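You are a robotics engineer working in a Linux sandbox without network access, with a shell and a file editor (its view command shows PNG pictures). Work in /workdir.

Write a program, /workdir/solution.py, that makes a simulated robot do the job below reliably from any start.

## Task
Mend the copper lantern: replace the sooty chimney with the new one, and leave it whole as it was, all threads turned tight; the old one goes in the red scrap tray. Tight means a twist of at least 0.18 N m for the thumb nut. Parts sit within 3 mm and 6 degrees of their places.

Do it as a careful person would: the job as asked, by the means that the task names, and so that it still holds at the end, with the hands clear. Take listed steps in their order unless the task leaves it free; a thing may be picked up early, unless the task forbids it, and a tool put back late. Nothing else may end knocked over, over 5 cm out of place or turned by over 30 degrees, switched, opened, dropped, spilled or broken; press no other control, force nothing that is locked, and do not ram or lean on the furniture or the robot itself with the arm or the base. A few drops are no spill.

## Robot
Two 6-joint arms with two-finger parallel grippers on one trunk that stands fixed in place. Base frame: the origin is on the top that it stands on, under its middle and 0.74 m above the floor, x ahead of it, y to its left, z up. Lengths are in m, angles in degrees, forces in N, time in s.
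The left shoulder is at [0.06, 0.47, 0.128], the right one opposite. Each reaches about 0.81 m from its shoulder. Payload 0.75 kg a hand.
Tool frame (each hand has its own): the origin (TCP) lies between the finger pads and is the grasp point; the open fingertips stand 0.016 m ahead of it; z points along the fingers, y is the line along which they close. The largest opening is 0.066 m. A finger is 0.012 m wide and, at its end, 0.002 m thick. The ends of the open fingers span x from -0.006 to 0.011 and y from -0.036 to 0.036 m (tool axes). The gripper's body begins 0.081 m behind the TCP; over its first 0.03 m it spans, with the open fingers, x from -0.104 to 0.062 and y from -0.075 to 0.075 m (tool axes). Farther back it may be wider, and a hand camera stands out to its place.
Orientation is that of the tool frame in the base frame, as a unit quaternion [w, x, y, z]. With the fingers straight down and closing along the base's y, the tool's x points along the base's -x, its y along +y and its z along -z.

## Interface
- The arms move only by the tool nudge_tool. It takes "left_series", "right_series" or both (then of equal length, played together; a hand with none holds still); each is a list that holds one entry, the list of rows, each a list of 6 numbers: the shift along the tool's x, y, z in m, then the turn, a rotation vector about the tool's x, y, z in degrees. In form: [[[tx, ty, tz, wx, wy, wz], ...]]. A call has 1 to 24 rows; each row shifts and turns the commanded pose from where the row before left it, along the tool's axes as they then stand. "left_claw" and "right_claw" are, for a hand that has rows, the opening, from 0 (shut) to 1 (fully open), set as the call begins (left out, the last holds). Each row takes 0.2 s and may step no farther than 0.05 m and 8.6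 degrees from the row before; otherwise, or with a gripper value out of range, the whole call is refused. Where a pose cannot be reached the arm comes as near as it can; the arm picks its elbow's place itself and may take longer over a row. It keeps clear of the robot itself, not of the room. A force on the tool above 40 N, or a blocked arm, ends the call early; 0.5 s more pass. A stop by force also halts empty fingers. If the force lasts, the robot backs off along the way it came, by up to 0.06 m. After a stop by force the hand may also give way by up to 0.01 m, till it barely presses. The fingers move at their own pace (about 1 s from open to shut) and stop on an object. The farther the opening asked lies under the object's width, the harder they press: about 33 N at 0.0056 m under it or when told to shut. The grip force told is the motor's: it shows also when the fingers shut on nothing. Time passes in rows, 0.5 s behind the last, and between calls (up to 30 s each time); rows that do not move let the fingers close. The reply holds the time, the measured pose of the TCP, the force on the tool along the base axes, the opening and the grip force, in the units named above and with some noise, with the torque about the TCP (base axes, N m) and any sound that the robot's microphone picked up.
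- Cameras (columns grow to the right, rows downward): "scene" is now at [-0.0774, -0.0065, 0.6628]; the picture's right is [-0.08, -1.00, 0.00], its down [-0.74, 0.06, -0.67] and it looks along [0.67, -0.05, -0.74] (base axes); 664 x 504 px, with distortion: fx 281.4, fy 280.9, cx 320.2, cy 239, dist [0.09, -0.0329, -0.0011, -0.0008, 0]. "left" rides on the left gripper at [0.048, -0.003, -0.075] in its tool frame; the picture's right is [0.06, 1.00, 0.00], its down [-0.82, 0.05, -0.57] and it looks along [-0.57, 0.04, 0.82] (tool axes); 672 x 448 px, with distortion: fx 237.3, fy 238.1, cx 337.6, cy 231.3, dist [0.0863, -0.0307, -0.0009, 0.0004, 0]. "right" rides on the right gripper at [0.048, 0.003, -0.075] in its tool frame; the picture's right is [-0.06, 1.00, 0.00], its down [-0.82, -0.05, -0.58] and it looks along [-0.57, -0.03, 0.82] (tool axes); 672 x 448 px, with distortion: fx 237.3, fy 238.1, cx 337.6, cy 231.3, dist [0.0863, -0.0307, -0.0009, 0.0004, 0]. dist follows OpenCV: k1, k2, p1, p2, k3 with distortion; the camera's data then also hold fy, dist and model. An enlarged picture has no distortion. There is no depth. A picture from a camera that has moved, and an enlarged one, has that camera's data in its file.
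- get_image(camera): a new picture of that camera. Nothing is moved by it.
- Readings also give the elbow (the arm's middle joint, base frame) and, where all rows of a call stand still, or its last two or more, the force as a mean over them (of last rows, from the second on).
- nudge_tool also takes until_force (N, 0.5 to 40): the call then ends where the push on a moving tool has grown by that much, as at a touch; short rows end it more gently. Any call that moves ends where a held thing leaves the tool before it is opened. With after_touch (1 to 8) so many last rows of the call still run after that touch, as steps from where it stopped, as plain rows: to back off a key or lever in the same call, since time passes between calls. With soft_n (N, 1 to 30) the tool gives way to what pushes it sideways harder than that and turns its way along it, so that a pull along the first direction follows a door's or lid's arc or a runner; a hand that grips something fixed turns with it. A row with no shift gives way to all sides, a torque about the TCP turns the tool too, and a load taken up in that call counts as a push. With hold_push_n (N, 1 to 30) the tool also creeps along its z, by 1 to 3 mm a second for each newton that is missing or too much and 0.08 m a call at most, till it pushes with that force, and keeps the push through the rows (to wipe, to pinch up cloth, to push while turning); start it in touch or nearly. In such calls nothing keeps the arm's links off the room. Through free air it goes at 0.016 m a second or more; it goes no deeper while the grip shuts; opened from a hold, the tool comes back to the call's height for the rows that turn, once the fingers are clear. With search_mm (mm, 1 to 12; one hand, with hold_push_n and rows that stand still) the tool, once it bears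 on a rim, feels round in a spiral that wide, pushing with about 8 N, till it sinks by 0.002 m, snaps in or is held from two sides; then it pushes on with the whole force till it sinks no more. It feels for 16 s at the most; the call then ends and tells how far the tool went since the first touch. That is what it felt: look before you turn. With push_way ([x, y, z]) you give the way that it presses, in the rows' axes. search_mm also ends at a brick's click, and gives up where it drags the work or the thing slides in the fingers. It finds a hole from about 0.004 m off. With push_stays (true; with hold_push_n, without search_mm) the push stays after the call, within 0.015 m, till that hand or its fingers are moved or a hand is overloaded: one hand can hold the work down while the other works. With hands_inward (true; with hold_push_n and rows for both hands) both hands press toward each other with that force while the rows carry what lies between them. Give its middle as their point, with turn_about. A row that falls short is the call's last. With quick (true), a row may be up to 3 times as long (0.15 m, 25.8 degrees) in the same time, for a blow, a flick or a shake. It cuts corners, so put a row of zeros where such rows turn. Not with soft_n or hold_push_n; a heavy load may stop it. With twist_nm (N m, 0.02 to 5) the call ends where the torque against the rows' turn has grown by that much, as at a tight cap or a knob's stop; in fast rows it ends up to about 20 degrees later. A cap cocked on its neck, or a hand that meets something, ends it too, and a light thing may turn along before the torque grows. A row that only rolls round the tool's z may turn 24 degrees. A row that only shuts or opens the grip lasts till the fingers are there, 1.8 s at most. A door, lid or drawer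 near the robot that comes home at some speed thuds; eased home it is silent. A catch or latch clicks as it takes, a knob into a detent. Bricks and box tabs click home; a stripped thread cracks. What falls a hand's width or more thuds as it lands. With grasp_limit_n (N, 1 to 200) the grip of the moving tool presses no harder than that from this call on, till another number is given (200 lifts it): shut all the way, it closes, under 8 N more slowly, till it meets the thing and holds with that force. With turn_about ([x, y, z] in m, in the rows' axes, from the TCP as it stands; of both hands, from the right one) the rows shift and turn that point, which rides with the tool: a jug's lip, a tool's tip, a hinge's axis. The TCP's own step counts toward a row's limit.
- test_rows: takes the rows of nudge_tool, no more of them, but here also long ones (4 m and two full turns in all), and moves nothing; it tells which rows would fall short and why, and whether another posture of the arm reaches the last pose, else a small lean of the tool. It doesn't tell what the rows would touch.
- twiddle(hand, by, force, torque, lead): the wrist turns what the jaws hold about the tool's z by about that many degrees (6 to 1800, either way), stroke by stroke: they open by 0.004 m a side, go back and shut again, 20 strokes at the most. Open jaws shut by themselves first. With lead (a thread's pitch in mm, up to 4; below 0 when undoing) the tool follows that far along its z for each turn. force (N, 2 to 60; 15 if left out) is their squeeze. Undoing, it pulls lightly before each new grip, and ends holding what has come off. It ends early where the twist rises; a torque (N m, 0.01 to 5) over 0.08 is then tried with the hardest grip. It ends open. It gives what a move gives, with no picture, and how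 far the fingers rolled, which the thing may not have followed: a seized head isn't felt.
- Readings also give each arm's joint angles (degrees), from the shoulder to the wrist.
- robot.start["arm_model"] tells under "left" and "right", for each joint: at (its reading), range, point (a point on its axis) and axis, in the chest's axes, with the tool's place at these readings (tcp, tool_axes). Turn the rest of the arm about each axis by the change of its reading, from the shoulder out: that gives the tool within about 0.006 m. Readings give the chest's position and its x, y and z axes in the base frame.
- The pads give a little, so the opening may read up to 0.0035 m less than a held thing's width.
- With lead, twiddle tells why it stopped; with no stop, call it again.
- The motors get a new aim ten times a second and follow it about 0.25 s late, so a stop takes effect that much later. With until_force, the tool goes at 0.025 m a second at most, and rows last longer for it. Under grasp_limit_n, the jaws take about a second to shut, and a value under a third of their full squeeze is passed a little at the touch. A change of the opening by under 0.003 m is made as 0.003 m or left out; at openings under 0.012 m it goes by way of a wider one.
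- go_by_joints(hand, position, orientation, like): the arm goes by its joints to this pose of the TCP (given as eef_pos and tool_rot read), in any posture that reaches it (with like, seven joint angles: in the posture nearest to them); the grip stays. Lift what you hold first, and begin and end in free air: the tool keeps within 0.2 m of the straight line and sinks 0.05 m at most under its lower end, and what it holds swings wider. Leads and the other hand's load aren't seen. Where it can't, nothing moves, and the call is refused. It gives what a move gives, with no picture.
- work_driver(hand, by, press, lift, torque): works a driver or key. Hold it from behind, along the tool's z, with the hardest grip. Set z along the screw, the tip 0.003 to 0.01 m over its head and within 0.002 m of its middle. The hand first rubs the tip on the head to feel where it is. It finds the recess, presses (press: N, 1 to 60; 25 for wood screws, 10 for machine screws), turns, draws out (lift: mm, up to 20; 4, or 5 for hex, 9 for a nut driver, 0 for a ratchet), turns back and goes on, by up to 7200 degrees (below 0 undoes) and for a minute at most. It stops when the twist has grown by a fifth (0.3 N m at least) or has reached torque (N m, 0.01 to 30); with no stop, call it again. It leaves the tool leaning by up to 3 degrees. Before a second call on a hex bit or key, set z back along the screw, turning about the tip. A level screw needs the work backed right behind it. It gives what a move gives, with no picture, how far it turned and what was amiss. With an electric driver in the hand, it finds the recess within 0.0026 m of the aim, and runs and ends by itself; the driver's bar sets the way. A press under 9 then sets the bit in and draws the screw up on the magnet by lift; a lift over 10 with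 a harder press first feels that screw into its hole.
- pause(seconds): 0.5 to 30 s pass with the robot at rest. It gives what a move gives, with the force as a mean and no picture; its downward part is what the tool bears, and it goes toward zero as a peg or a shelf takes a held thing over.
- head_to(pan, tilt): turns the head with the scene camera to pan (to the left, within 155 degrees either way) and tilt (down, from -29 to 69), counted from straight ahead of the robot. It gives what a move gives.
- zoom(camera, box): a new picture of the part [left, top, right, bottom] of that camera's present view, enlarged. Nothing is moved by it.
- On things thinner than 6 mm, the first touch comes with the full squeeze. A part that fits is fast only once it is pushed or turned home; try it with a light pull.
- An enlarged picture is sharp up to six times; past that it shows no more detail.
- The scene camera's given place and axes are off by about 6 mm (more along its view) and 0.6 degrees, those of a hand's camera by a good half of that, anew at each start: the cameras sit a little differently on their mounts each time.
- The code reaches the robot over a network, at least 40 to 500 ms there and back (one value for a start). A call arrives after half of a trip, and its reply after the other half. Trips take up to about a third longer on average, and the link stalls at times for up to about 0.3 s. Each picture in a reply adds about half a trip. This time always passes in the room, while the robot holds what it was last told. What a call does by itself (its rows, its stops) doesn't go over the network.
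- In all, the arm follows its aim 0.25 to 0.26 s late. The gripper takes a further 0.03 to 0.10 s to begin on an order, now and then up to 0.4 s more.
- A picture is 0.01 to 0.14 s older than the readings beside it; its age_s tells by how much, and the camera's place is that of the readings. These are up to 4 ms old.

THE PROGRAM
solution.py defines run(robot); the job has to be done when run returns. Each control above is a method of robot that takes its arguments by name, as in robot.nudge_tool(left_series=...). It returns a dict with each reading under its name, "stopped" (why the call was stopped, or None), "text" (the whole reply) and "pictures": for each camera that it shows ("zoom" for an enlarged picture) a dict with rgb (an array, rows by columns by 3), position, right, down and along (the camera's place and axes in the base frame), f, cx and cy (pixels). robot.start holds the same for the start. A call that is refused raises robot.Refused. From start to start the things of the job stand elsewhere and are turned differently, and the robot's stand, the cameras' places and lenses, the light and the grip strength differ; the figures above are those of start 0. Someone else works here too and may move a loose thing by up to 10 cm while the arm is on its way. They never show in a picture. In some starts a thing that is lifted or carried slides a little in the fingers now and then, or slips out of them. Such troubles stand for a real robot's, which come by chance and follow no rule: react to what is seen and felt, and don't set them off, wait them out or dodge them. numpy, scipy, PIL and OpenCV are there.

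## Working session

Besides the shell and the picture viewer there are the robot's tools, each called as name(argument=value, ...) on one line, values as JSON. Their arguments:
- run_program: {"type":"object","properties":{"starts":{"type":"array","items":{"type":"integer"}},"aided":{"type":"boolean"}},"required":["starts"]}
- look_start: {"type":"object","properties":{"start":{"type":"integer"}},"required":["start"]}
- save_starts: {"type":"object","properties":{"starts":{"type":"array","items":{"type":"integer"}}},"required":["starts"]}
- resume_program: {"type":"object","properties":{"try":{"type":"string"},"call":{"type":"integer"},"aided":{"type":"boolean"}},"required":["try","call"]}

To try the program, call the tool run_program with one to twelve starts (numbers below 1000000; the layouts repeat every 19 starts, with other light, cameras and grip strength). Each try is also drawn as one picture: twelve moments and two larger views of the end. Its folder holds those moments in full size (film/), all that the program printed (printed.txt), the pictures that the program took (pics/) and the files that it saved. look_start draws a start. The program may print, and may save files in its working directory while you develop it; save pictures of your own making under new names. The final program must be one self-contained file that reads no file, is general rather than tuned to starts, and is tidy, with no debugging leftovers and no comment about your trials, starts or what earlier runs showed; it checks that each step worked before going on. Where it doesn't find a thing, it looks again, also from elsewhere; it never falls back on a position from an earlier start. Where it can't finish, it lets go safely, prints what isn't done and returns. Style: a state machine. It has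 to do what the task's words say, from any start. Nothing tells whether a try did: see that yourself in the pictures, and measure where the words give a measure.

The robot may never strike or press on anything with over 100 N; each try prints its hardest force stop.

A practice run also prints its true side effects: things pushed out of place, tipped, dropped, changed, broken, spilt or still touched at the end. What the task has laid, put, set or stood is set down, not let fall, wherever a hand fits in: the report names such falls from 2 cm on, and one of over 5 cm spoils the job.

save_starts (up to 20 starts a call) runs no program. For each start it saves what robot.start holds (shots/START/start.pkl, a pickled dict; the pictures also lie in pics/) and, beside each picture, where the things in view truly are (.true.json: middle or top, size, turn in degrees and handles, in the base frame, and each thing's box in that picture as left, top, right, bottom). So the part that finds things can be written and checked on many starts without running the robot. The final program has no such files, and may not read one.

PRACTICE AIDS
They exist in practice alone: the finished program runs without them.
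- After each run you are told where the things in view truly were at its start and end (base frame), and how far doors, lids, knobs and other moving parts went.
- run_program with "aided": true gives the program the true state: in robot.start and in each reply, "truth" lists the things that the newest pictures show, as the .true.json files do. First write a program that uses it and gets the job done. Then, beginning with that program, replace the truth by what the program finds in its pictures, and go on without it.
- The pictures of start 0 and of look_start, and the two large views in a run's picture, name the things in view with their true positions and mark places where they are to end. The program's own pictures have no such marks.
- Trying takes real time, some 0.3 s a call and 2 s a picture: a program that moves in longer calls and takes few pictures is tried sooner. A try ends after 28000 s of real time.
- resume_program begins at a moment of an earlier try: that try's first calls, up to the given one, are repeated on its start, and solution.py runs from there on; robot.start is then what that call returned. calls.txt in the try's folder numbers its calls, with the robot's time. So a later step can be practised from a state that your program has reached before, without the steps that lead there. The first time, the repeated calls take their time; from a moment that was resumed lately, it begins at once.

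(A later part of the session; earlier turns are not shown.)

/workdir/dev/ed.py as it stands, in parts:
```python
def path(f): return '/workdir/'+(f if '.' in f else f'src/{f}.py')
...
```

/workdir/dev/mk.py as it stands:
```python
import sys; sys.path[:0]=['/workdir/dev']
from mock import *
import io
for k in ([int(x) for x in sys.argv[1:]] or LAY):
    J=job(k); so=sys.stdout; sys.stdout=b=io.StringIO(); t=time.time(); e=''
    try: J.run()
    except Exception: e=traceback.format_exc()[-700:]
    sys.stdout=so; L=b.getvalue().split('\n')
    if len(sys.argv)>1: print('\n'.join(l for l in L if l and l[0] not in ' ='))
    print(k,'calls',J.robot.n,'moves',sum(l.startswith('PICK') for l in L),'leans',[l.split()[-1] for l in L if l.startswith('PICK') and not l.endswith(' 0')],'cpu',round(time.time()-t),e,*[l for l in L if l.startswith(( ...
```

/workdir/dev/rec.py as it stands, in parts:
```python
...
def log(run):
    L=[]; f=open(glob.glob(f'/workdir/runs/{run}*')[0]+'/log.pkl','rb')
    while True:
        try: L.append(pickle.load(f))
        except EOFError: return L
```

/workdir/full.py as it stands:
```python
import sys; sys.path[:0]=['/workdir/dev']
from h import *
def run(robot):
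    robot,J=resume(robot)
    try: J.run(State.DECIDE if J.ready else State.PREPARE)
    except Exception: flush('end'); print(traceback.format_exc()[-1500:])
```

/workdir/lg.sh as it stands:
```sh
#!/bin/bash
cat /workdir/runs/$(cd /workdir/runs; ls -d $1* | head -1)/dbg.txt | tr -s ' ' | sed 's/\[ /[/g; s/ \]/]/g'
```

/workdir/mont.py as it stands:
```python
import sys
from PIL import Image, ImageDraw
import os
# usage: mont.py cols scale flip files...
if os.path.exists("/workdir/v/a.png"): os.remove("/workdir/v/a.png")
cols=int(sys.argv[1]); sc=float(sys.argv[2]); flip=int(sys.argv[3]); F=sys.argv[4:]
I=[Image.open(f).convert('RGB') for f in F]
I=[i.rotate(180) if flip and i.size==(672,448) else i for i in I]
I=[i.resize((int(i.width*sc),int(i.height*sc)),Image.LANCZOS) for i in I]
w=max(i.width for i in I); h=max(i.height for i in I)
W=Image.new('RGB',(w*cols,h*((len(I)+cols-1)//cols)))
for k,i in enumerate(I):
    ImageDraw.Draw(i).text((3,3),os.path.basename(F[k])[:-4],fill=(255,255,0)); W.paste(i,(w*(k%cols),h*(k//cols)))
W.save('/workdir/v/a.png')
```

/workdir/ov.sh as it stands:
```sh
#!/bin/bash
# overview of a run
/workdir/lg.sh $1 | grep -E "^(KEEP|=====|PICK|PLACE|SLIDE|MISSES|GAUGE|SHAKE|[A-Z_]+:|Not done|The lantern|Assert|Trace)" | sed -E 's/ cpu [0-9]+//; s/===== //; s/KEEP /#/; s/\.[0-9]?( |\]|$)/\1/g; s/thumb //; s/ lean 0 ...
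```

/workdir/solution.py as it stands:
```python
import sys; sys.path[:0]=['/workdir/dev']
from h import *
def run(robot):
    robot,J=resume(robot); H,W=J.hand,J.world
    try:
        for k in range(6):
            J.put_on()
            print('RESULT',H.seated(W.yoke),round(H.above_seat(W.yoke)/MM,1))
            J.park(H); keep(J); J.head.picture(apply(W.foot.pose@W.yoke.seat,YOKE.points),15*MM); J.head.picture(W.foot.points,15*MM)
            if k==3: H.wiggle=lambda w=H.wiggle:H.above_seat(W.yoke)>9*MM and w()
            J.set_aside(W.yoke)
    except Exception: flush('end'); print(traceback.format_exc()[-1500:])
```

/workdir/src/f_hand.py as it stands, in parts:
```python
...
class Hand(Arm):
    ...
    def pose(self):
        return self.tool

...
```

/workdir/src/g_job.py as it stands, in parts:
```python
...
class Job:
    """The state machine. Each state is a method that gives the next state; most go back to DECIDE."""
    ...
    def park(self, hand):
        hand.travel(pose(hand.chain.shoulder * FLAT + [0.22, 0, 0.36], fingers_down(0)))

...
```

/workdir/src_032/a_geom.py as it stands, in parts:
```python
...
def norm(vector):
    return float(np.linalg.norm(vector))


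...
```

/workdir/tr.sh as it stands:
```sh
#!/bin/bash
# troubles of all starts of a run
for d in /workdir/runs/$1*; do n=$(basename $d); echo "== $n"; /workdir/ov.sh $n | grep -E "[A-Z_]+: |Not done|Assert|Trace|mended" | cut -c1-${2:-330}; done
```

```bash
cd /workdir && cat >> dev/mock.py <<'E'
def gauge(J):
    J.park(J.hand); y=J.world.yoke; J.g=getattr(J,'g',0)+1
    y.put(y.seat@pose([0,0,.001],rot([0,{1:.07,2:-.07}.get(J.g,0),0])),J.world.foot)
Job.gauge_yoke=gauge
E
(python dev/mk.py 12 > /tmp/m1.txt &  python dev/mk.py 10 > /tmp/m2.txt; wait); grep -vE "^(KEEP|PICK|PLACE)" /tmp/m1.txt /tmp/m2.txt | cut -c6-200; rm -f *.st; cp full.py solution.py; echo 2300 > dev/limit
```

```text
m1.txt:SLIDE [325.   0.  10.] to [260. -80.  10.]
m1.txt:JUMP [ 63.  -2. 132.   3.   8.  -1.] [ 63.  -2. 140.   3.  -8.  -1.]
m1.txt:JUMP [ 56. -18. 147.  13.  -8.  -7.] [ 49. -18. 139.  11.   8.  -6.]
m1.txt:UNSCREW 50
m1.txt:UNSCREW -50
m1.txt:SHAKE
m1.txt:SHAKE
m1.txt:RUN_DOWN -50
m1.txt:RUN_DOWN 50
m1.txt:TIGHTEN -50
m1.txt:TIGHTEN 50
m1.txt:TIGHTEN -50
m1.txt:SLIDE [260. -80.  10.] to [325.   0.  10.]
m1.txt:JUMP [ 83. -26. 151. -21.   8.  39.] [ 82. -18. 153.   4.  -8.  16.]
m1.txt:JUMP [ 51.   2. 134.  12.  -8.  -8.] [ 44.  -1. 128.  10.   8.  -7.]
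m1.txt:The lantern is mended.
m1.txt:12 calls 629 moves 14 leans ['35', '55'] cpu 112 
m2.txt:UNSCREW 50
m2.txt:UNSCREW -50
m2.txt:SHAKE
m2.txt:SHAKE
m2.txt:RUN_DOWN -50
m2.txt:RUN_DOWN 50
m2.txt:TIGHTEN -50
m2.txt:TIGHTEN 50
m2.txt:TIGHTEN -50
m2.txt:The lantern is mended.
m2.txt:10 calls 587 moves 14 leans ['40', '25'] cpu 101 
```

run_program(starts=[76,80,86,88,79,83,89,93], aided=true)

```text
start 76: the program ran to its end; ended at 1502 s after 1091 calls; force stops 0; side effects: none; picture: runs/035_start76/film.png
truly, at the start (base frame, m): new chimney middle [0.379, 0.052, 0.046], turned -1.0 degrees; ribbed amber globe middle [0.29, -0.035, 0.093], turned 45.0 degrees; copper cowl middle [0.29, -0.035, 0.152], turned 45.0 degrees; brass yoke middle [0.29, -0.035, 0.189], turned 45.0 degrees; thumb nut middle [0.255, -0.071, 0.184], turned 45.0 degrees; thumb nut middle [0.325, 0.0, 0.184], turned 45.0 degrees; sooty chimney middle [0.29, -0.035, 0.084], turned 45.0 degrees; scrap top [0.417, 0.212, 0.014], turned 143.0 degrees; lantern leaflet middle [0.328, 0.397, 0.133], turned 43.0 degrees; red scrap tray middle [0.417, 0.212, 0.023], turned 143.0 degrees; lantern foot middle [0.29, -0.035, 0.1], turned 45.0 degrees; grey work board middle [0.318, -0.064, 0.005], turned 45.0 degrees
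truly, at the end (base frame, m): new chimney middle [0.288, -0.032, 0.084], turned 29.0 degrees; ribbed amber globe middle [0.289, -0.032, 0.093], turned 48.0 degrees; copper cowl middle [0.289, -0.031, 0.152], turned 48.0 degrees; brass yoke middle [0.289, -0.031, 0.189], turned 49.0 degrees; thumb nut middle [0.256, -0.07, 0.185], turned -28.0 degrees; thumb nut middle [0.321, 0.006, 0.184], turned 70.0 degrees; sooty chimney middle [0.434, 0.186, 0.05], turned 121.0 degrees; scrap top [0.417, 0.212, 0.014], turned 142.0 degrees; lantern leaflet middle [0.328, 0.397, 0.133], turned 43.0 degrees

start 80: the program ran to its end; ended at 1602 s after 1104 calls; force stops 0; side effects: none; picture: runs/035_start80/film.png
truly, at the start (base frame, m): new chimney middle [0.4, 0.071, 0.046], turned 49.0 degrees; ribbed amber globe middle [0.325, 0.0, 0.093], turned 45.0 degrees; copper cowl middle [0.325, 0.0, 0.152], turned 45.0 degrees; brass yoke middle [0.325, 0.0, 0.189], turned 45.0 degrees; thumb nut middle [0.29, -0.035, 0.184], turned 45.0 degrees; thumb nut middle [0.361, 0.035, 0.184], turned 45.0 degrees; sooty chimney middle [0.325, 0.0, 0.084], turned 45.0 degrees; scrap top [0.552, 0.085, 0.014], turned 45.0 degrees; lantern foot middle [0.325, 0.0, 0.1], turned 45.0 degrees; grey work board middle [0.354, -0.028, 0.005], turned 45.0 degrees; red scrap tray middle [0.552, 0.085, 0.023], turned 45.0 degrees
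truly, at the end (base frame, m): new chimney middle [0.321, -0.002, 0.084], turned 65.0 degrees; ribbed amber globe middle [0.322, -0.002, 0.093], turned 39.0 degrees; copper cowl middle [0.322, -0.002, 0.152], turned 47.0 degrees; brass yoke middle [0.321, -0.001, 0.189], turned 48.0 degrees; thumb nut middle [0.288, -0.039, 0.185], turned 2.0 degrees; thumb nut middle [0.355, 0.035, 0.184], turned 21.0 degrees; sooty chimney middle [0.545, 0.062, 0.05], turned -26.0 degrees; scrap top [0.552, 0.085, 0.014], turned 45.0 degrees; lantern leaflet middle [0.286, 0.585, 0.133], turned 111.0 degrees

start 86: the program ran to its end; ended at 1726 s after 966 calls; force stops 0; side effects: none; picture: runs/035_start86/film.png
truly, at the start (base frame, m): new chimney middle [0.416, 0.104, 0.046], turned 59.0 degrees; ribbed amber globe middle [0.255, -0.071, 0.093], turned 45.0 degrees; copper cowl middle [0.255, -0.071, 0.152], turned 45.0 degrees; brass yoke middle [0.255, -0.071, 0.189], turned 45.0 degrees; thumb nut middle [0.219, -0.106, 0.184], turned 45.0 degrees; thumb nut middle [0.29, -0.035, 0.184], turned 45.0 degrees; sooty chimney middle [0.255, -0.071, 0.084], turned 45.0 degrees; scrap top [0.481, 0.014, 0.014], turned 45.0 degrees; lantern foot middle [0.255, -0.071, 0.1], turned 45.0 degrees; grey work board middle [0.283, -0.099, 0.005], turned 45.0 degrees; lantern leaflet middle [0.316, 0.376, 0.133], turned 36.0 degrees; red scrap tray middle [0.481, 0.014, 0.023], turned 45.0 degrees
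truly, at the end (base frame, m): new chimney middle [0.244, -0.089, 0.084], turned 119.0 degrees; ribbed amber globe middle [0.245, -0.089, 0.093], turned 55.0 degrees; copper cowl middle [0.245, -0.089, 0.152], turned 46.0 degrees; brass yoke middle [0.244, -0.09, 0.189], turned 45.0 degrees; thumb nut middle [0.209, -0.124, 0.184], turned -160.0 degrees; thumb nut middle [0.28, -0.054, 0.185], turned 158.0 degrees; sooty chimney middle [0.471, -0.012, 0.05], turned -56.0 degrees; scrap top [0.48, 0.014, 0.014], turned 45.0 degrees; lantern leaflet middle [0.316, 0.376, 0.133], turned 36.0 degrees

start 88: the program ran to its end; ended at 858 s after 504 calls; force stops 0; side effects: ln fount was pushed out of place; picture: runs/035_start88/film.png
truly, at the start (base frame, m): new chimney middle [0.418, 0.097, 0.046], turned -168.0 degrees; ribbed amber globe middle [0.325, 0.0, 0.093], turned 45.0 degrees; copper cowl middle [0.325, 0.0, 0.152], turned 45.0 degrees; brass yoke middle [0.325, 0.0, 0.189], turned 45.0 degrees; thumb nut middle [0.29, -0.035, 0.184], turned 45.0 degrees; thumb nut middle [0.361, 0.035, 0.184], turned 45.0 degrees; sooty chimney middle [0.325, 0.0, 0.084], turned 45.0 degrees; scrap top [0.552, 0.085, 0.014], turned 45.0 degrees; lantern foot middle [0.325, 0.0, 0.1], turned 45.0 degrees; grey work board middle [0.354, -0.028, 0.005], turned 45.0 degrees; lantern leaflet middle [0.367, 0.416, 0.133], turned 48.0 degrees; red scrap tray middle [0.552, 0.085, 0.023], turned 45.0 degrees
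truly, at the end (base frame, m): new chimney middle [0.447, 0.089, 0.039], turned -138.0 degrees; ribbed amber globe middle [0.361, -0.191, 0.055], turned 23.0 degrees; copper cowl middle [0.202, -0.242, 0.03], turned 38.0 degrees; brass yoke middle [0.417, -0.074, 0.027], turned 48.0 degrees; thumb nut middle [0.11, -0.168, 0.017], turned -14.0 degrees; thumb nut middle [0.306, -0.242, 0.017], turned -37.0 degrees; sooty chimney middle [0.265, -0.284, 0.046], turned 10.0 degrees; scrap top [0.551, 0.085, 0.014], turned 45.0 degrees; lantern leaflet middle [0.367, 0.416, 0.133], turned 48.0 degrees

start 79: the program ran to its end; ended at 916 s after 638 calls; force stops 0; side effects: none; picture: runs/035_start79/film.png
truly, at the start (base frame, m): new chimney middle [0.232, 0.058, 0.046], turned 8.0 degrees; ribbed amber globe middle [0.255, -0.071, 0.093], turned 45.0 degrees; copper cowl middle [0.255, -0.071, 0.152], turned 45.0 degrees; brass yoke middle [0.255, -0.071, 0.189], turned 45.0 degrees; thumb nut middle [0.219, -0.106, 0.184], turned 45.0 degrees; thumb nut middle [0.29, -0.035, 0.184], turned 45.0 degrees; sooty chimney middle [0.255, -0.071, 0.084], turned 45.0 degrees; scrap top [0.416, 0.033, 0.014], turned 23.0 degrees; lantern leaflet middle [0.313, 0.351, 0.133], turned 49.0 degrees; lantern foot middle [0.255, -0.071, 0.1], turned 45.0 degrees; grey work board middle [0.283, -0.099, 0.005], turned 45.0 degrees; red scrap tray middle [0.416, 0.033, 0.023], turned 23.0 degrees
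truly, at the end (base frame, m): new chimney middle [0.256, -0.071, 0.084], turned -138.0 degrees; ribbed amber globe middle [0.255, -0.071, 0.093], turned 48.0 degrees; copper cowl middle [0.255, -0.07, 0.152], turned 42.0 degrees; brass yoke middle [0.157, -0.136, 0.017], turned 106.0 degrees; thumb nut middle [0.11, -0.158, 0.018], turned -5.0 degrees; thumb nut middle [0.331, -0.227, 0.018], turned -33.0 degrees; sooty chimney middle [0.4, 0.017, 0.05], turned 19.0 degrees; scrap top [0.416, 0.033, 0.014], turned 23.0 degrees; lantern leaflet middle [0.313, 0.351, 0.133], turned 49.0 degrees

start 83: the program ran to its end; ended at 1269 s after 935 calls; force stops 0; side effects: none; picture: runs/035_start83/film.png
truly, at the start (base frame, m): new chimney middle [0.311, 0.081, 0.046], turned -114.0 degrees; ribbed amber globe middle [0.255, -0.071, 0.093], turned 45.0 degrees; copper cowl middle [0.255, -0.071, 0.152], turned 45.0 degrees; brass yoke middle [0.255, -0.071, 0.189], turned 45.0 degrees; thumb nut middle [0.219, -0.106, 0.184], turned 45.0 degrees; thumb nut middle [0.29, -0.035, 0.184], turned 45.0 degrees; sooty chimney middle [0.255, -0.071, 0.084], turned 45.0 degrees; scrap top [0.406, -0.004, 0.014], turned 59.0 degrees; lantern leaflet middle [0.297, 0.351, 0.133], turned 46.0 degrees; lantern foot middle [0.255, -0.071, 0.1], turned 45.0 degrees; grey work board middle [0.283, -0.099, 0.005], turned 45.0 degrees; red scrap tray middle [0.406, -0.004, 0.023], turned 59.0 degrees
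truly, at the end (base frame, m): new chimney middle [0.255, -0.071, 0.084], turned -102.0 degrees; ribbed amber globe middle [0.256, -0.07, 0.093], turned 46.0 degrees; copper cowl middle [0.256, -0.069, 0.152], turned 44.0 degrees; brass yoke middle [0.255, -0.071, 0.189], turned 44.0 degrees; thumb nut middle [0.219, -0.106, 0.184], turned -131.0 degrees; thumb nut middle [0.291, -0.037, 0.185], turned 162.0 degrees; sooty chimney middle [0.384, -0.019, 0.05], turned 18.0 degrees; scrap top [0.406, -0.004, 0.014], turned 59.0 degrees; lantern leaflet middle [0.297, 0.351, 0.133], turned 46.0 degrees

start 89: the program ran to its end; ended at 680 s after 448 calls; force stops 0; side effects: none; picture: runs/035_start89/film.png
truly, at the start (base frame, m): new chimney middle [0.266, 0.103, 0.046], turned -159.0 degrees; ribbed amber globe middle [0.255, -0.071, 0.093], turned 45.0 degrees; copper cowl middle [0.255, -0.071, 0.152], turned 45.0 degrees; brass yoke middle [0.255, -0.071, 0.189], turned 45.0 degrees; thumb nut middle [0.219, -0.106, 0.184], turned 45.0 degrees; thumb nut middle [0.29, -0.035, 0.184], turned 45.0 degrees; sooty chimney middle [0.255, -0.071, 0.084], turned 45.0 degrees; scrap top [0.417, 0.011, 0.014], turned 114.0 degrees; lantern foot middle [0.255, -0.071, 0.1], turned 45.0 degrees; red scrap tray middle [0.417, 0.011, 0.023], turned 114.0 degrees; grey work board middle [0.283, -0.099, 0.005], turned 45.0 degrees; lantern leaflet middle [0.285, 0.393, 0.133], turned 51.0 degrees
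truly, at the end (base frame, m): new chimney middle [0.282, -0.28, 0.046], turned 170.0 degrees; ribbed amber globe middle [0.106, -0.253, 0.055], turned 57.0 degrees; copper cowl middle [0.01, -0.206, 0.03], turned 80.0 degrees; brass yoke middle [0.212, -0.271, 0.027], turned 52.0 degrees; thumb nut middle [0.114, -0.161, 0.018], turned 0.0 degrees; thumb nut middle [0.337, -0.225, 0.018], turned -40.0 degrees; sooty chimney middle [0.401, -0.158, 0.046], turned 12.0 degrees; scrap top [0.417, 0.011, 0.014], turned 114.0 degrees; lantern leaflet middle [0.285, 0.393, 0.133], turned 51.0 degrees

start 93: the program ran to its end; ended at 1410 s after 923 calls; force stops 0; side effects: none; picture: runs/035_start93/film.png
truly, at the start (base frame, m): new chimney middle [0.281, 0.088, 0.046], turned -122.0 degrees; ribbed amber globe middle [0.255, -0.071, 0.093], turned 45.0 degrees; copper cowl middle [0.255, -0.071, 0.152], turned 45.0 degrees; brass yoke middle [0.255, -0.071, 0.189], turned 45.0 degrees; thumb nut middle [0.219, -0.106, 0.184], turned 45.0 degrees; thumb nut middle [0.29, -0.035, 0.184], turned 45.0 degrees; sooty chimney middle [0.255, -0.071, 0.084], turned 45.0 degrees; scrap top [0.42, 0.028, 0.014], turned 148.0 degrees; lantern foot middle [0.255, -0.071, 0.1], turned 45.0 degrees; red scrap tray middle [0.42, 0.028, 0.023], turned 148.0 degrees; lantern leaflet middle [0.276, 0.358, 0.133], turned 39.0 degrees; grey work board middle [0.283, -0.099, 0.005], turned 45.0 degrees
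truly, at the end (base frame, m): new chimney middle [0.255, -0.071, 0.084], turned -119.0 degrees; ribbed amber globe middle [0.255, -0.071, 0.093], turned 43.0 degrees; copper cowl middle [0.255, -0.071, 0.152], turned 44.0 degrees; brass yoke middle [0.255, -0.071, 0.189], turned 44.0 degrees; thumb nut middle [0.219, -0.106, 0.185], turned -2.0 degrees; thumb nut middle [0.291, -0.037, 0.184], turned 65.0 degrees; sooty chimney middle [0.396, 0.035, 0.05], turned 27.0 degrees; scrap top [0.42, 0.028, 0.014], turned 148.0 degrees; lantern leaflet middle [0.276, 0.358, 0.133], turned 39.0 degrees
```

```bash
cd /workdir; ./tr.sh 035 260
```

```text
== 035_start76
#245;TAKE_OFF 385;PICK yoke [243 -76 172] yaw -27;TAKE_OFF: stopped in row 2 (right hand): the held thing left the tool; the commanded pose is now the measured one;recover 404;survey 408
#1081;CHECK 1476;survey 1476;The lantern is mended;
== 035_start79
#531;PUT_ON 772;PLACE yoke [0 0 162] lantern yaw -19;PUT_ON: stopped in row 12 (right hand): the held thing left the tool; the commanded pose is now the measured one;recover 782;survey 785;SURVEY: the yoke is nowhere to be seen;recover 810;survey 812;SURVEY: t
== 035_start80
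#1094;CHECK 1577;survey 1577;The lantern is mended;
== 035_start83
#921;CHECK 1240;survey 1240;The lantern is mended;
== 035_start86
#954;CHECK 1695;survey 1695;The lantern is mended;
== 035_start88
#406;PUT_ON 707;PLACE new chimney [123 -82 10] None yaw 0;PUT_ON: stopped in row 6 (right hand): the held thing left the tool; the commanded pose is now the measured one;recover 712;survey 717
#427;PUT_ON 739;PUT_ON: there is no good way to set the new chimney aside;recover 739;survey 746
#445;PUT_ON 766;PUT_ON: there is no good way to set the new chimney aside;recover 766;survey 773
#463;PUT_ON 793;PUT_ON: there is no good way to set the new chimney aside;recover 793;survey 799
#481;PUT_ON 820;PUT_ON: there is no good way to set the new chimney aside;recover 820;survey 827
#499;PUT_ON 847;PUT_ON: there is no good way to set the new chimney aside;give_up 847;Not done: the new chimney is not in its place; the globe is not in its place; the cowl is not in its place; the yoke is not in its place; the nut is not in its place; the thu
== 035_start89
#370;PUT_ON 569;PLACE new chimney [292 -284 10] None yaw 0;PUT_ON: the new chimney does not touch down where it should;recover 581;survey 585;PLACE new chimney [302 -273 10] None yaw 0;UNLOAD: the new chimney does not touch down where it should;recover 600;sur
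== 035_start93
#909;CHECK 1380;survey 1380;The lantern is mended;
```

```bash
cd /workdir && python - <<'E'
import sys,glob,os; sys.path[:0]=['/workdir/dev']
import rec,numpy as np
for d in sorted(glob.glob('/workdir/runs/0[23]*')):
    try: L=rec.log(os.path.basename(d))
    except Exception: continue
    for n,(name,kw,r) in enumerate(L):
        if r.get('stopped') and 'left the tool' in r['stopped']:
            prev=[x[2] for x in L[:n] if 'right_grip_width' in x[2]][-1]
            T=lambda t:{(x['name'],) if 'nut' not in x['name'] else (x['name'],round(x['centre'][0],2),round(x['centre'][1],2)):x for x in (t['things'] if isinstance(t,dict) else t) if 'centre' in x}
            a=[T(x[2]['truth']) for x in L[:n] if x[1].get('camera')=='scene' and x[2].get('truth')]
            b=[T(x[2]['truth']) for x in L[n:n+12] if x[1].get('camera')=='scene' and x[2].get('truth')]
            ch=[(x['name'],x['centre'],'tilt',x['tilt']) for k,x in b[0].items() if 'leaf' not in k[0] and (k not in a[-1] or np.linalg.norm(np.subtract(a[-1][k]['centre'],x['centre']))>.004)] if a and b else ''
            print(os.path.basename(d),n,r['time'],prev['right_grip_width'],prev['right_eef_pos'],r['right_eef_pos'],ch)
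E
./lg.sh 035_start89 | sed -n '/^KEEP 370/,/recover/p' | cut -c1-150 | tail -14
```

```text
027_start13 595 1251.2 0.0224 [0.2129, -0.1104, 0.1982] [0.21, -0.1069, 0.1995] [('new chimney', [0.25, -0.075, 0.084], 'tilt', 0), ('ribbed amber globe', [0.25, -0.075, 0.093], 'tilt', 0), ('copper cowl', [0.25, -0.075, 0.152], 'tilt', 0), ('brass yoke', [0.25, -0.077, 0.191], 'tilt', 7), ('thumb nut', [0.218, -0.113, 0.181], 'tilt', 0)]
027_start13 625 1294.9 0.0224 [0.2269, -0.1217, 0.1972] [0.2191, -0.1229, 0.197] [('new chimney', [0.245, -0.073, 0.084], 'tilt', 0), ('ribbed amber globe', [0.244, -0.073, 0.093], 'tilt', 0), ('copper cowl', [0.244, -0.073, 0.152], 'tilt', 0), ('brass yoke', [0.244, -0.074, 0.191], 'tilt', 7), ('thumb nut', [0.209, -0.107, 0.181], 'tilt', 0)]
027_start13 654 1336.5 0.0186 [0.2213, -0.1182, 0.198] [0.2191, -0.1202, 0.1983] [('new chimney', [0.24, -0.074, 0.084], 'tilt', 0), ('ribbed amber globe', [0.24, -0.074, 0.093], 'tilt', 0), ('copper cowl', [0.24, -0.074, 0.152], 'tilt', 0), ('brass yoke', [0.24, -0.075, 0.191], 'tilt', 7), ('thumb nut', [0.202, -0.105, 0.181], 'tilt', 0)]
027_start13 687 1382.4 0.0156 [0.1973, -0.1134, 0.1982] [0.1898, -0.1142, 0.2003] [('new chimney', [0.233, -0.067, 0.084], 'tilt', 0), ('ribbed amber globe', [0.232, -0.067, 0.093], 'tilt', 0), ('copper cowl', [0.232, -0.066, 0.152], 'tilt', 0), ('brass yoke', [0.231, -0.068, 0.191], 'tilt', 7), ('thumb nut', [0.189, -0.091, 0.181], 'tilt', 0)]
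027_start13 718 1426.0 0.022 [0.1989, -0.1002, 0.1984] [0.193, -0.1017, 0.199] 
028_start13 2 742.2 0.0194 [0.2022, -0.2727, 0.0364] [0.1996, -0.1915, 0.2274] [('brass yoke', [0.203, -0.193, 0.027], 'tilt', 0)]
028_start13 133 896.0 0.0246 [0.1173, -0.1725, 0.0441] [0.1181, -0.1723, 0.1217] [('thumb nut', [0.115, -0.168, 0.018], 'tilt', 0)]
028_start13 487 1346.4 0.0254 [0.2917, -0.042, 0.2076] [0.281, -0.0401, 0.209] []
028_start13 2196 3075.6 0.0256 [0.2943, -0.0508, 0.203] [0.2837, -0.0519, 0.2039] [('new chimney', [0.255, -0.075, 0.084], 'tilt', 0), ('ribbed amber globe', [0.254, -0.075, 0.093], 'tilt', 0), ('copper cowl', [0.253, -0.075, 0.152], 'tilt', 0), ('brass yoke', [0.255, -0.075, 0.189], 'tilt', 0), ('thumb nut', [0.215, -0.106, 0.184], 'tilt', 0), ('thumb nut', [0.295, -0.045, 0.184], 'tilt', 0)]
032_start63 203 333.9 0.025 [0.0451, -0.1713, 0.1763] [0.1109, -0.1626, 0.0458] [('thumb nut', [0.103, -0.168, 0.018], 'tilt', 0)]
032_start63 778 1084.5 0.0217 [0.3343, -0.2135, 0.0807] [0.3351, -0.2138, 0.0812] [('thumb nut', [0.335, -0.22, 0.018], 'tilt', 0)]
034_start29 316 1381.7 0.0194 [0.2642, -0.0769, 0.1987] [0.2643, -0.0799, 0.2811] 
035_start76 258 404.1 0.0194 [0.25, -0.0757, 0.1914] [0.2496, -0.0765, 0.1942] []
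035_start79 534 782.5 0.0193 [0.2111, -0.2746, 0.2266] [0.2562, -0.1082, 0.2351] [('brass yoke', [0.157, -0.136, 0.017], 'tilt', 105)]
035_start88 408 712.9 0.031 [0.4234, 0.0859, 0.0755] [0.3951, 0.1058, 0.2198] [('new chimney', [0.447, 0.089, 0.039], 'tilt', 65)]
KEEP 370
===== PUT_ON 569.4 cpu 76
PLACE new chimney [292. -284. 10.] None yaw 0
 #372 574.7 r travel/sweep 7 [322.4 54.4 221.3] lag [0.4 1.8 1.8 -0.1 -0.4 -0.] F [-0.3 0. -4.1] Tz -0.06 w 31.0
 #373 578.3 r travel/sweep 14 [295.4 -283.7 187.2] lag [-0.4 1.3 -0. 0.6 -0.4 -1.6] F [3.2 2. 1.4] Tz 0.0 w 31.0
 #374 579.9 r travel/sweep 5 [291.2 -284.4 95.1] lag [-0.8 0.5 0.1 0.7 -0.4 -1.8] F [0.8 0. 2.5] Tz 0.05 w 31.0
 travel 2.9 s
 #376 581.4 r place/creep 2 [290.3 -284.7 96.6] lag [-0.5 1.4 -0.2 0.2 0. -1.2] F [4.8 0.9 0.3] Tz 0.03 w 31.0
PUT_ON: the new chimney does not touch down where it should
===== recover 581.4
```

```bash
cd /workdir && ./lg.sh 035_start88 | grep -B1 "FIND new" | tail -2 | cut -c1-100; ./lg.sh 035_start79 | grep -B1 "FIND yoke" | head -6 | cut -c1-100; K=$(./lg.sh 035_start88 | grep -B1 "FIND new" | tail -2 | awk '/fit/{printf "runs/035_start88/o%03d.jpg",$2}'); K2=$(./lg.sh 035_start79 | grep -B1 "FIND yoke" | head -2 | awk '/fit/{printf "runs/035_start79/o%03d.jpg",$2}'); python mont.py 2 1 0 $K $K2; for s in 76 80 83 86 93; do ./ov.sh 035_start$s | grep -E "GAUGE|MISSES" | cut -c1-250; done
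```

```text
 fit 116 103 0.6 [-0.4 -0. 0. -0. -0. 14.7]
FIND new chimney True [503. 72. 26.] 90
 fit 87 132 0.37 [-0.8 0. -0. -0. 0. -0.7]
FIND yoke False 
--
 fit 92 212 0.28 [-4.7 2.7 -1.6 0.1 -0.1 0.9]
FIND yoke False 
--
#653;SEAT_YOKE 927;GAUGE [0 0 0 0 0 0] [(0.189, 0)]
#654;SEAT_YOKE 967;GAUGE [0 0 0 0 0 0] [(0.189, 0)]
#535;SEAT_YOKE 755;GAUGE [0 0 0 0 0 0] [(0.189, 0)]
#580;SEAT_YOKE 1064;GAUGE [0 0 0 0 0 0] [(0.189, 0)]
#697;MISSES lantern;PUT_ON 1273;PICK nut [340 -234 10] yaw -1
#559;SEAT_YOKE 881;GAUGE [0 0 0 0 0 0] [(0.189, 0)]
```

View /workdir/v/a.png

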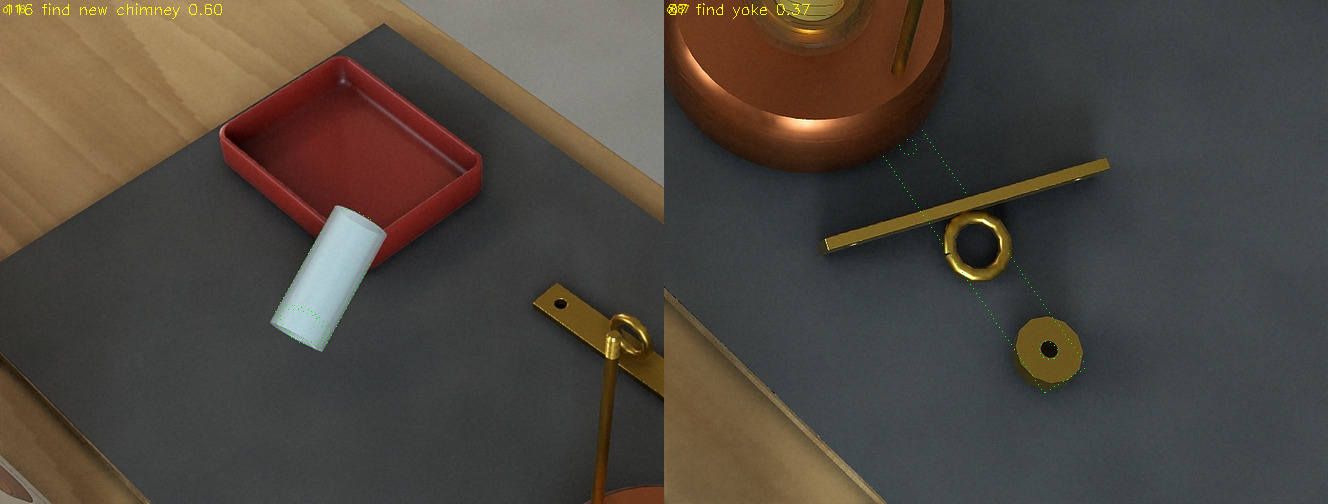

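```bash
cd /workdir && wc -l src/*.py && cat src/a_geom.py src/b_shapes.py
```

```text
   90 src/a_geom.py
  123 src/b_shapes.py
  194 src/c_vision.py
  229 src/d_arm.py
  210 src/e_world.py
  562 src/f_hand.py
  420 src/g_job.py
 1828 total
"""Mends the copper lantern: takes it apart, scraps the sooty chimney, fits the new one and builds it up again."""
from collections import Counter
from enum import Enum, auto

import cv2
import numpy as np
from scipy.spatial import ConvexHull, cKDTree
from scipy.spatial.transform import Rotation

MM = 0.001
DEG = np.pi / 180
UP = np.array([0.0, 0.0, 1.0])
FLAT = np.array([1.0, 1.0, 0.0])


# ----------------------------------------------------------------------------
# Poses (4 x 4 matrices; m and radians)
# ----------------------------------------------------------------------------

def rot(vector):
    return cv2.Rodrigues(np.array(vector, float))[0]


def rotvec(matrix):
    return Rotation.from_matrix(matrix[:3, :3]).as_rotvec()


def pose(place=(0, 0, 0), axes=None):
    T = np.eye(4)
    T[:3, 3] = place
    if axes is not None:
        T[:3, :3] = axes[:3, :3]
    return T


def inv(T):
    return pose(-T[:3, :3].T @ T[:3, 3], T[:3, :3].T)


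def apply(T, points):
    return np.asarray(points, float) @ T[:3, :3].T + T[:3, 3]


def shifted(T, by):
    return pose(T[:3, 3] + by, T)


def norm(vector):
    return float(np.linalg.norm(vector))


def unit(vectors):
    return vectors / np.maximum(np.linalg.norm(vectors, axis=-1, keepdims=True), 1e-12)


def wrap(angle, period=2 * np.pi):
    return (angle + period / 2) % period - period / 2


def bearing(vector):
    return float(np.arctan2(vector[1], vector[0]))


def tilt(T):
    return float(np.arccos(np.clip(T[2, 2], -1, 1)))


def upright(place, yaw=0.0):
    return pose(place, rot(UP * yaw))


def fingers_down(yaw, lean=0.0):
    """Tool axes with the camera facing along yaw and the fingers leaning that way from straight down."""
    return rot(UP * yaw) @ rot([0, -lean, 0]) @ np.diag([-1.0, 1.0, -1.0])


def gap(start, end):
    """The shift and the turn, in the base's axes, that lead from one pose to another."""
    return np.r_[end[:3, 3] - start[:3, 3], rotvec(end[:3, :3] @ start[:3, :3].T)]


def between(start, end, share):
    way = share * gap(start, end)
    return pose(start[:3, 3] + way[:3], rot(way[3:]) @ start[:3, :3])


def grid(length, width, pitch):
    """Level points all over a rectangle around the origin."""
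    xs, ys = (np.linspace(-size / 2, size / 2, round(size / pitch) + 1) for size in (length, width))
    return np.array([[x, y, 0.0] for x in xs for y in ys])
from a_geom import *
# ----------------------------------------------------------------------------
# Shapes of the things (mm; each has its origin in the middle of its underside)
# ----------------------------------------------------------------------------

FAR = 0.04


def circle(radius, z, x=0.0, sides=32):
    a = np.arange(sides) * 2 * np.pi / sides
    return np.stack([x + radius * np.cos(a), radius * np.sin(a), np.full(sides, float(z))], 1)


def oblong(length, width, radius, z):
    corners = circle(radius / np.cos(np.pi / 16), z, sides=16) @ rot(UP * np.pi / 16)
    return corners + np.sign(corners) * [length / 2 - radius, width / 2 - radius, 0]


def rim(radius, z, x=0.0, sides=32):
    points = circle(radius, z, x, sides)
    return np.vstack([points, points[:1]]), UP


def lathe(profile, x=0.0, sides=32):
    return np.vstack([circle(radius, z, x, sides) for radius, z in profile])


def block(length, width, bottom, top, x=0.0, y=0.0):
    return np.array([[x + i * length / 2, y + j * width / 2, z] for i in (-1, 1) for j in (-1, 1) for z in (bottom, top)])


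def hoop(radius, wire, z):
    section = circle(wire, 0, radius, 10)
    cuts = [section @ rot([0, k * np.pi / 6, 0]).T + [0, 0, z] for k in range(13)]
    return [np.vstack(pair) for pair in zip(cuts, cuts[1:])]


class Shape:
    """Convex solids, lines on their faces (each with its face's normal), and masks: solids without useful edges."""

    def __init__(self, solids, lines=(), masks=(), crease=40):
        self.solids = [points * MM for points in (*solids, *masks)]
        self.hulls, edges = [], []
        for k, points in enumerate(self.solids):
            hull = ConvexHull(points)
            middle = hull.points.mean(0)
            planes = hull.equations[np.unique(hull.equations.round(5), axis=0, return_index=True)[1]]
            self.hulls.append((middle, np.linalg.norm(hull.points - middle, axis=1).max(), planes))
            for i, neighbours in enumerate(hull.neighbors):
                for j in neighbours[neighbours > i]:
                    n0, n1 = hull.equations[i, :3], hull.equations[j, :3]
                    if n0 @ n1 < 0.99999:
                        a, b = np.intersect1d(hull.simplices[i], hull.simplices[j])
                        shown = k < len(solids)
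                        edges.append((hull.points[a], hull.points[b], n0 * shown, n1 * shown, n0 @ n1 < np.cos(crease * DEG)))
        for points, normal in lines:
            edges += [(a * MM, b * MM, normal, normal, True) for a, b in zip(points, points[1:])]
        self.a, self.b, self.n0, self.n1, self.sharp = (np.array(column) for column in zip(*edges))
        points = np.vstack([np.linspace(a, b, int(norm(b - a) / (5 * MM)) + 2) for a, b in zip(self.a, self.b)])
        points = points[np.argsort(-np.linalg.norm(points - points.mean(0), axis=1))]
        self.top = points[:, 2].max()
        self.middle = (points.min(0) + points.max(0)) / 2
        self.radius = np.linalg.norm(points - self.middle, axis=1).max()
        self.points = points[np.unique((points / (5 * MM)).round(), axis=0, return_index=True)[1]]

    def distance(self, points):
        """How far, at least, the nearest of these points lies outside the shape."""
        least = FAR
        for middle, radius, planes in self.hulls:
            near = points[np.linalg.norm(points - middle, axis=1) < radius + least]
            if len(near):
                least = min(least, (near @ planes[:, :3].T + planes[:, 3]).max(1).min())
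        return least

    def outline(self, eye):
        """The ends of the edges that show from eye (in the shape's frame)."""
        front0 = np.einsum("ij,ij->i", self.n0, eye - self.a) > 0
        front1 = np.einsum("ij,ij->i", self.n1, eye - self.a) > 0
        shown = (front0 != front1) | (self.sharp & front0)
        return self.a[shown], self.b[shown]

    def hides(self, eye, points, grow):
        """Which of the points lie behind this shape, grown by that much."""
        hidden = np.zeros(len(points), bool)
        rays = points - eye
        ways = unit(rays)
        for middle, radius, planes in self.hulls:
            near = np.flatnonzero(np.linalg.norm(np.cross(ways, middle - eye), axis=1) < radius + 2 * abs(grow))
            height = planes[:, :3] @ eye + planes[:, 3] - grow
            rate = rays[near] @ planes[:, :3].T
            at = -height / np.where(np.abs(rate) < 1e-12, 1e-12, rate)
            enters = np.where(rate < 0, at, 0).max(1, initial=0)
            leaves = np.where(rate >= 0, at, 1).min(1, initial=1)
            hidden[near[enters < leaves]] = True
        return hidden


ROD_X = 50
FOOT = Shape([lathe([(65, 0), (66, 4), (62.7, 30), (58.1, 38)], sides=48), lathe([(22.2, 38), (22.2, 48)])]
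             + [lathe([(2.7, 38), (2.87, 176.8), (2.2, 178)], x, 16) for x in (-ROD_X, ROD_X)],
             [rim(17.7, 48)], [lathe([(7, 38), (7, 48), (3, 58)], sides=8)], crease=45)
CHIMNEY = Shape([lathe([(15.85, 0), (15.85, 72)])], [rim(12.7, 72)])
GLOBE = Shape([lathe([(28.4, 0), (28.4, 90)])], [rim(24, 90)])
COWL = Shape([lathe([(29.5, 6), (29.5, 9), (21.9, 11.9)], sides=40),
              lathe([(21.9, 11.9), (22, 29.3), (19, 37), (3, 40)], sides=40)], [], [lathe([(22.5, 0), (22.5, 6)], sides=16)])
YOKE = Shape([np.vstack([block(124, 19.9, 0.5, 4.5), block(123, 18.9, 0, 5)])],
             [rim(3.6, 5, x, 20) for x in (-ROD_X, ROD_X)], hoop(12.5, 3.3, 20), crease=60)
NUT = Shape([lathe([(6.5, 0), (6.5, 5)], sides=12), lathe([(13, 5), (13, 15)], sides=12)], [rim(3.2, 15, sides=12)])

FINGER_EDGE = np.array([[12.7, 10.9, -5], [8.4, 1.6, 16], [8.4, -0.15, 16], [-1.5, -0.15, 16], [-16.6, 4.2, -26]])
FINGER_BODY = [np.vstack([FINGER_EDGE, [[-1.5, 1.6, 16], [16, 3, -20], [16, 18, -20], [-28, 7, -58], [-28, 36, -58], [16, 7, -58], [16, 36, -58]]]),
               np.array([[x, y, z] for x, z in ((16, -20), (25, -28), (31, -42), (30, -66), (0, -66)) for y in (4, 36)], float)]
FINGER_EDGES = {side: Shape([], [(FINGER_EDGE * [1, side, 1], np.array([1.0, 0, 0]))]) for side in (-1, 1)}
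FINGERS = {side: Shape([points * [1, side, 1] for points in FINGER_BODY]) for side in (-1, 1)}
PALM = Shape([block(72, 150, -111, -81), block(104, 56, -135, -81, -52), block(30, 28, -110, -66, 47), block(70, 66, -225, -111)])
FOREARM = Shape([block(50, 56, 0, 320), block(72, 48, 190, 270, 11)])
TRAY_WALL = [oblong(130 - 2 * inset, 100 - 2 * inset, 10.5 - inset, z) for inset, z in ((0, 3), (0, 24), (2.6, 24.5), (2.6, 3))]
TRAY = Shape([np.vstack([oblong(125, 95, 8, 0), TRAY_WALL[0]])], [(np.vstack([ring, ring[:1]]), UP) for ring in TRAY_WALL[1:3]],
             [np.vstack([ring[[k - 1, k]] for ring in TRAY_WALL]) for k in range(16)], crease=120)
MAST = Shape([lathe([(55, 0), (55, 60)], sides=12), lathe([(35, 60), (35, 600)], sides=8)])
ARM_BASE = Shape([lathe([(125, 0), (125, 25)], sides=8), lathe([(80, 25), (80, 80), (50, 170)], sides=8)])
BOARD_SIZE = np.array([620, 330]) * MM
BOARD = Shape([block(*BOARD_SIZE / MM, -1, 0)])
```

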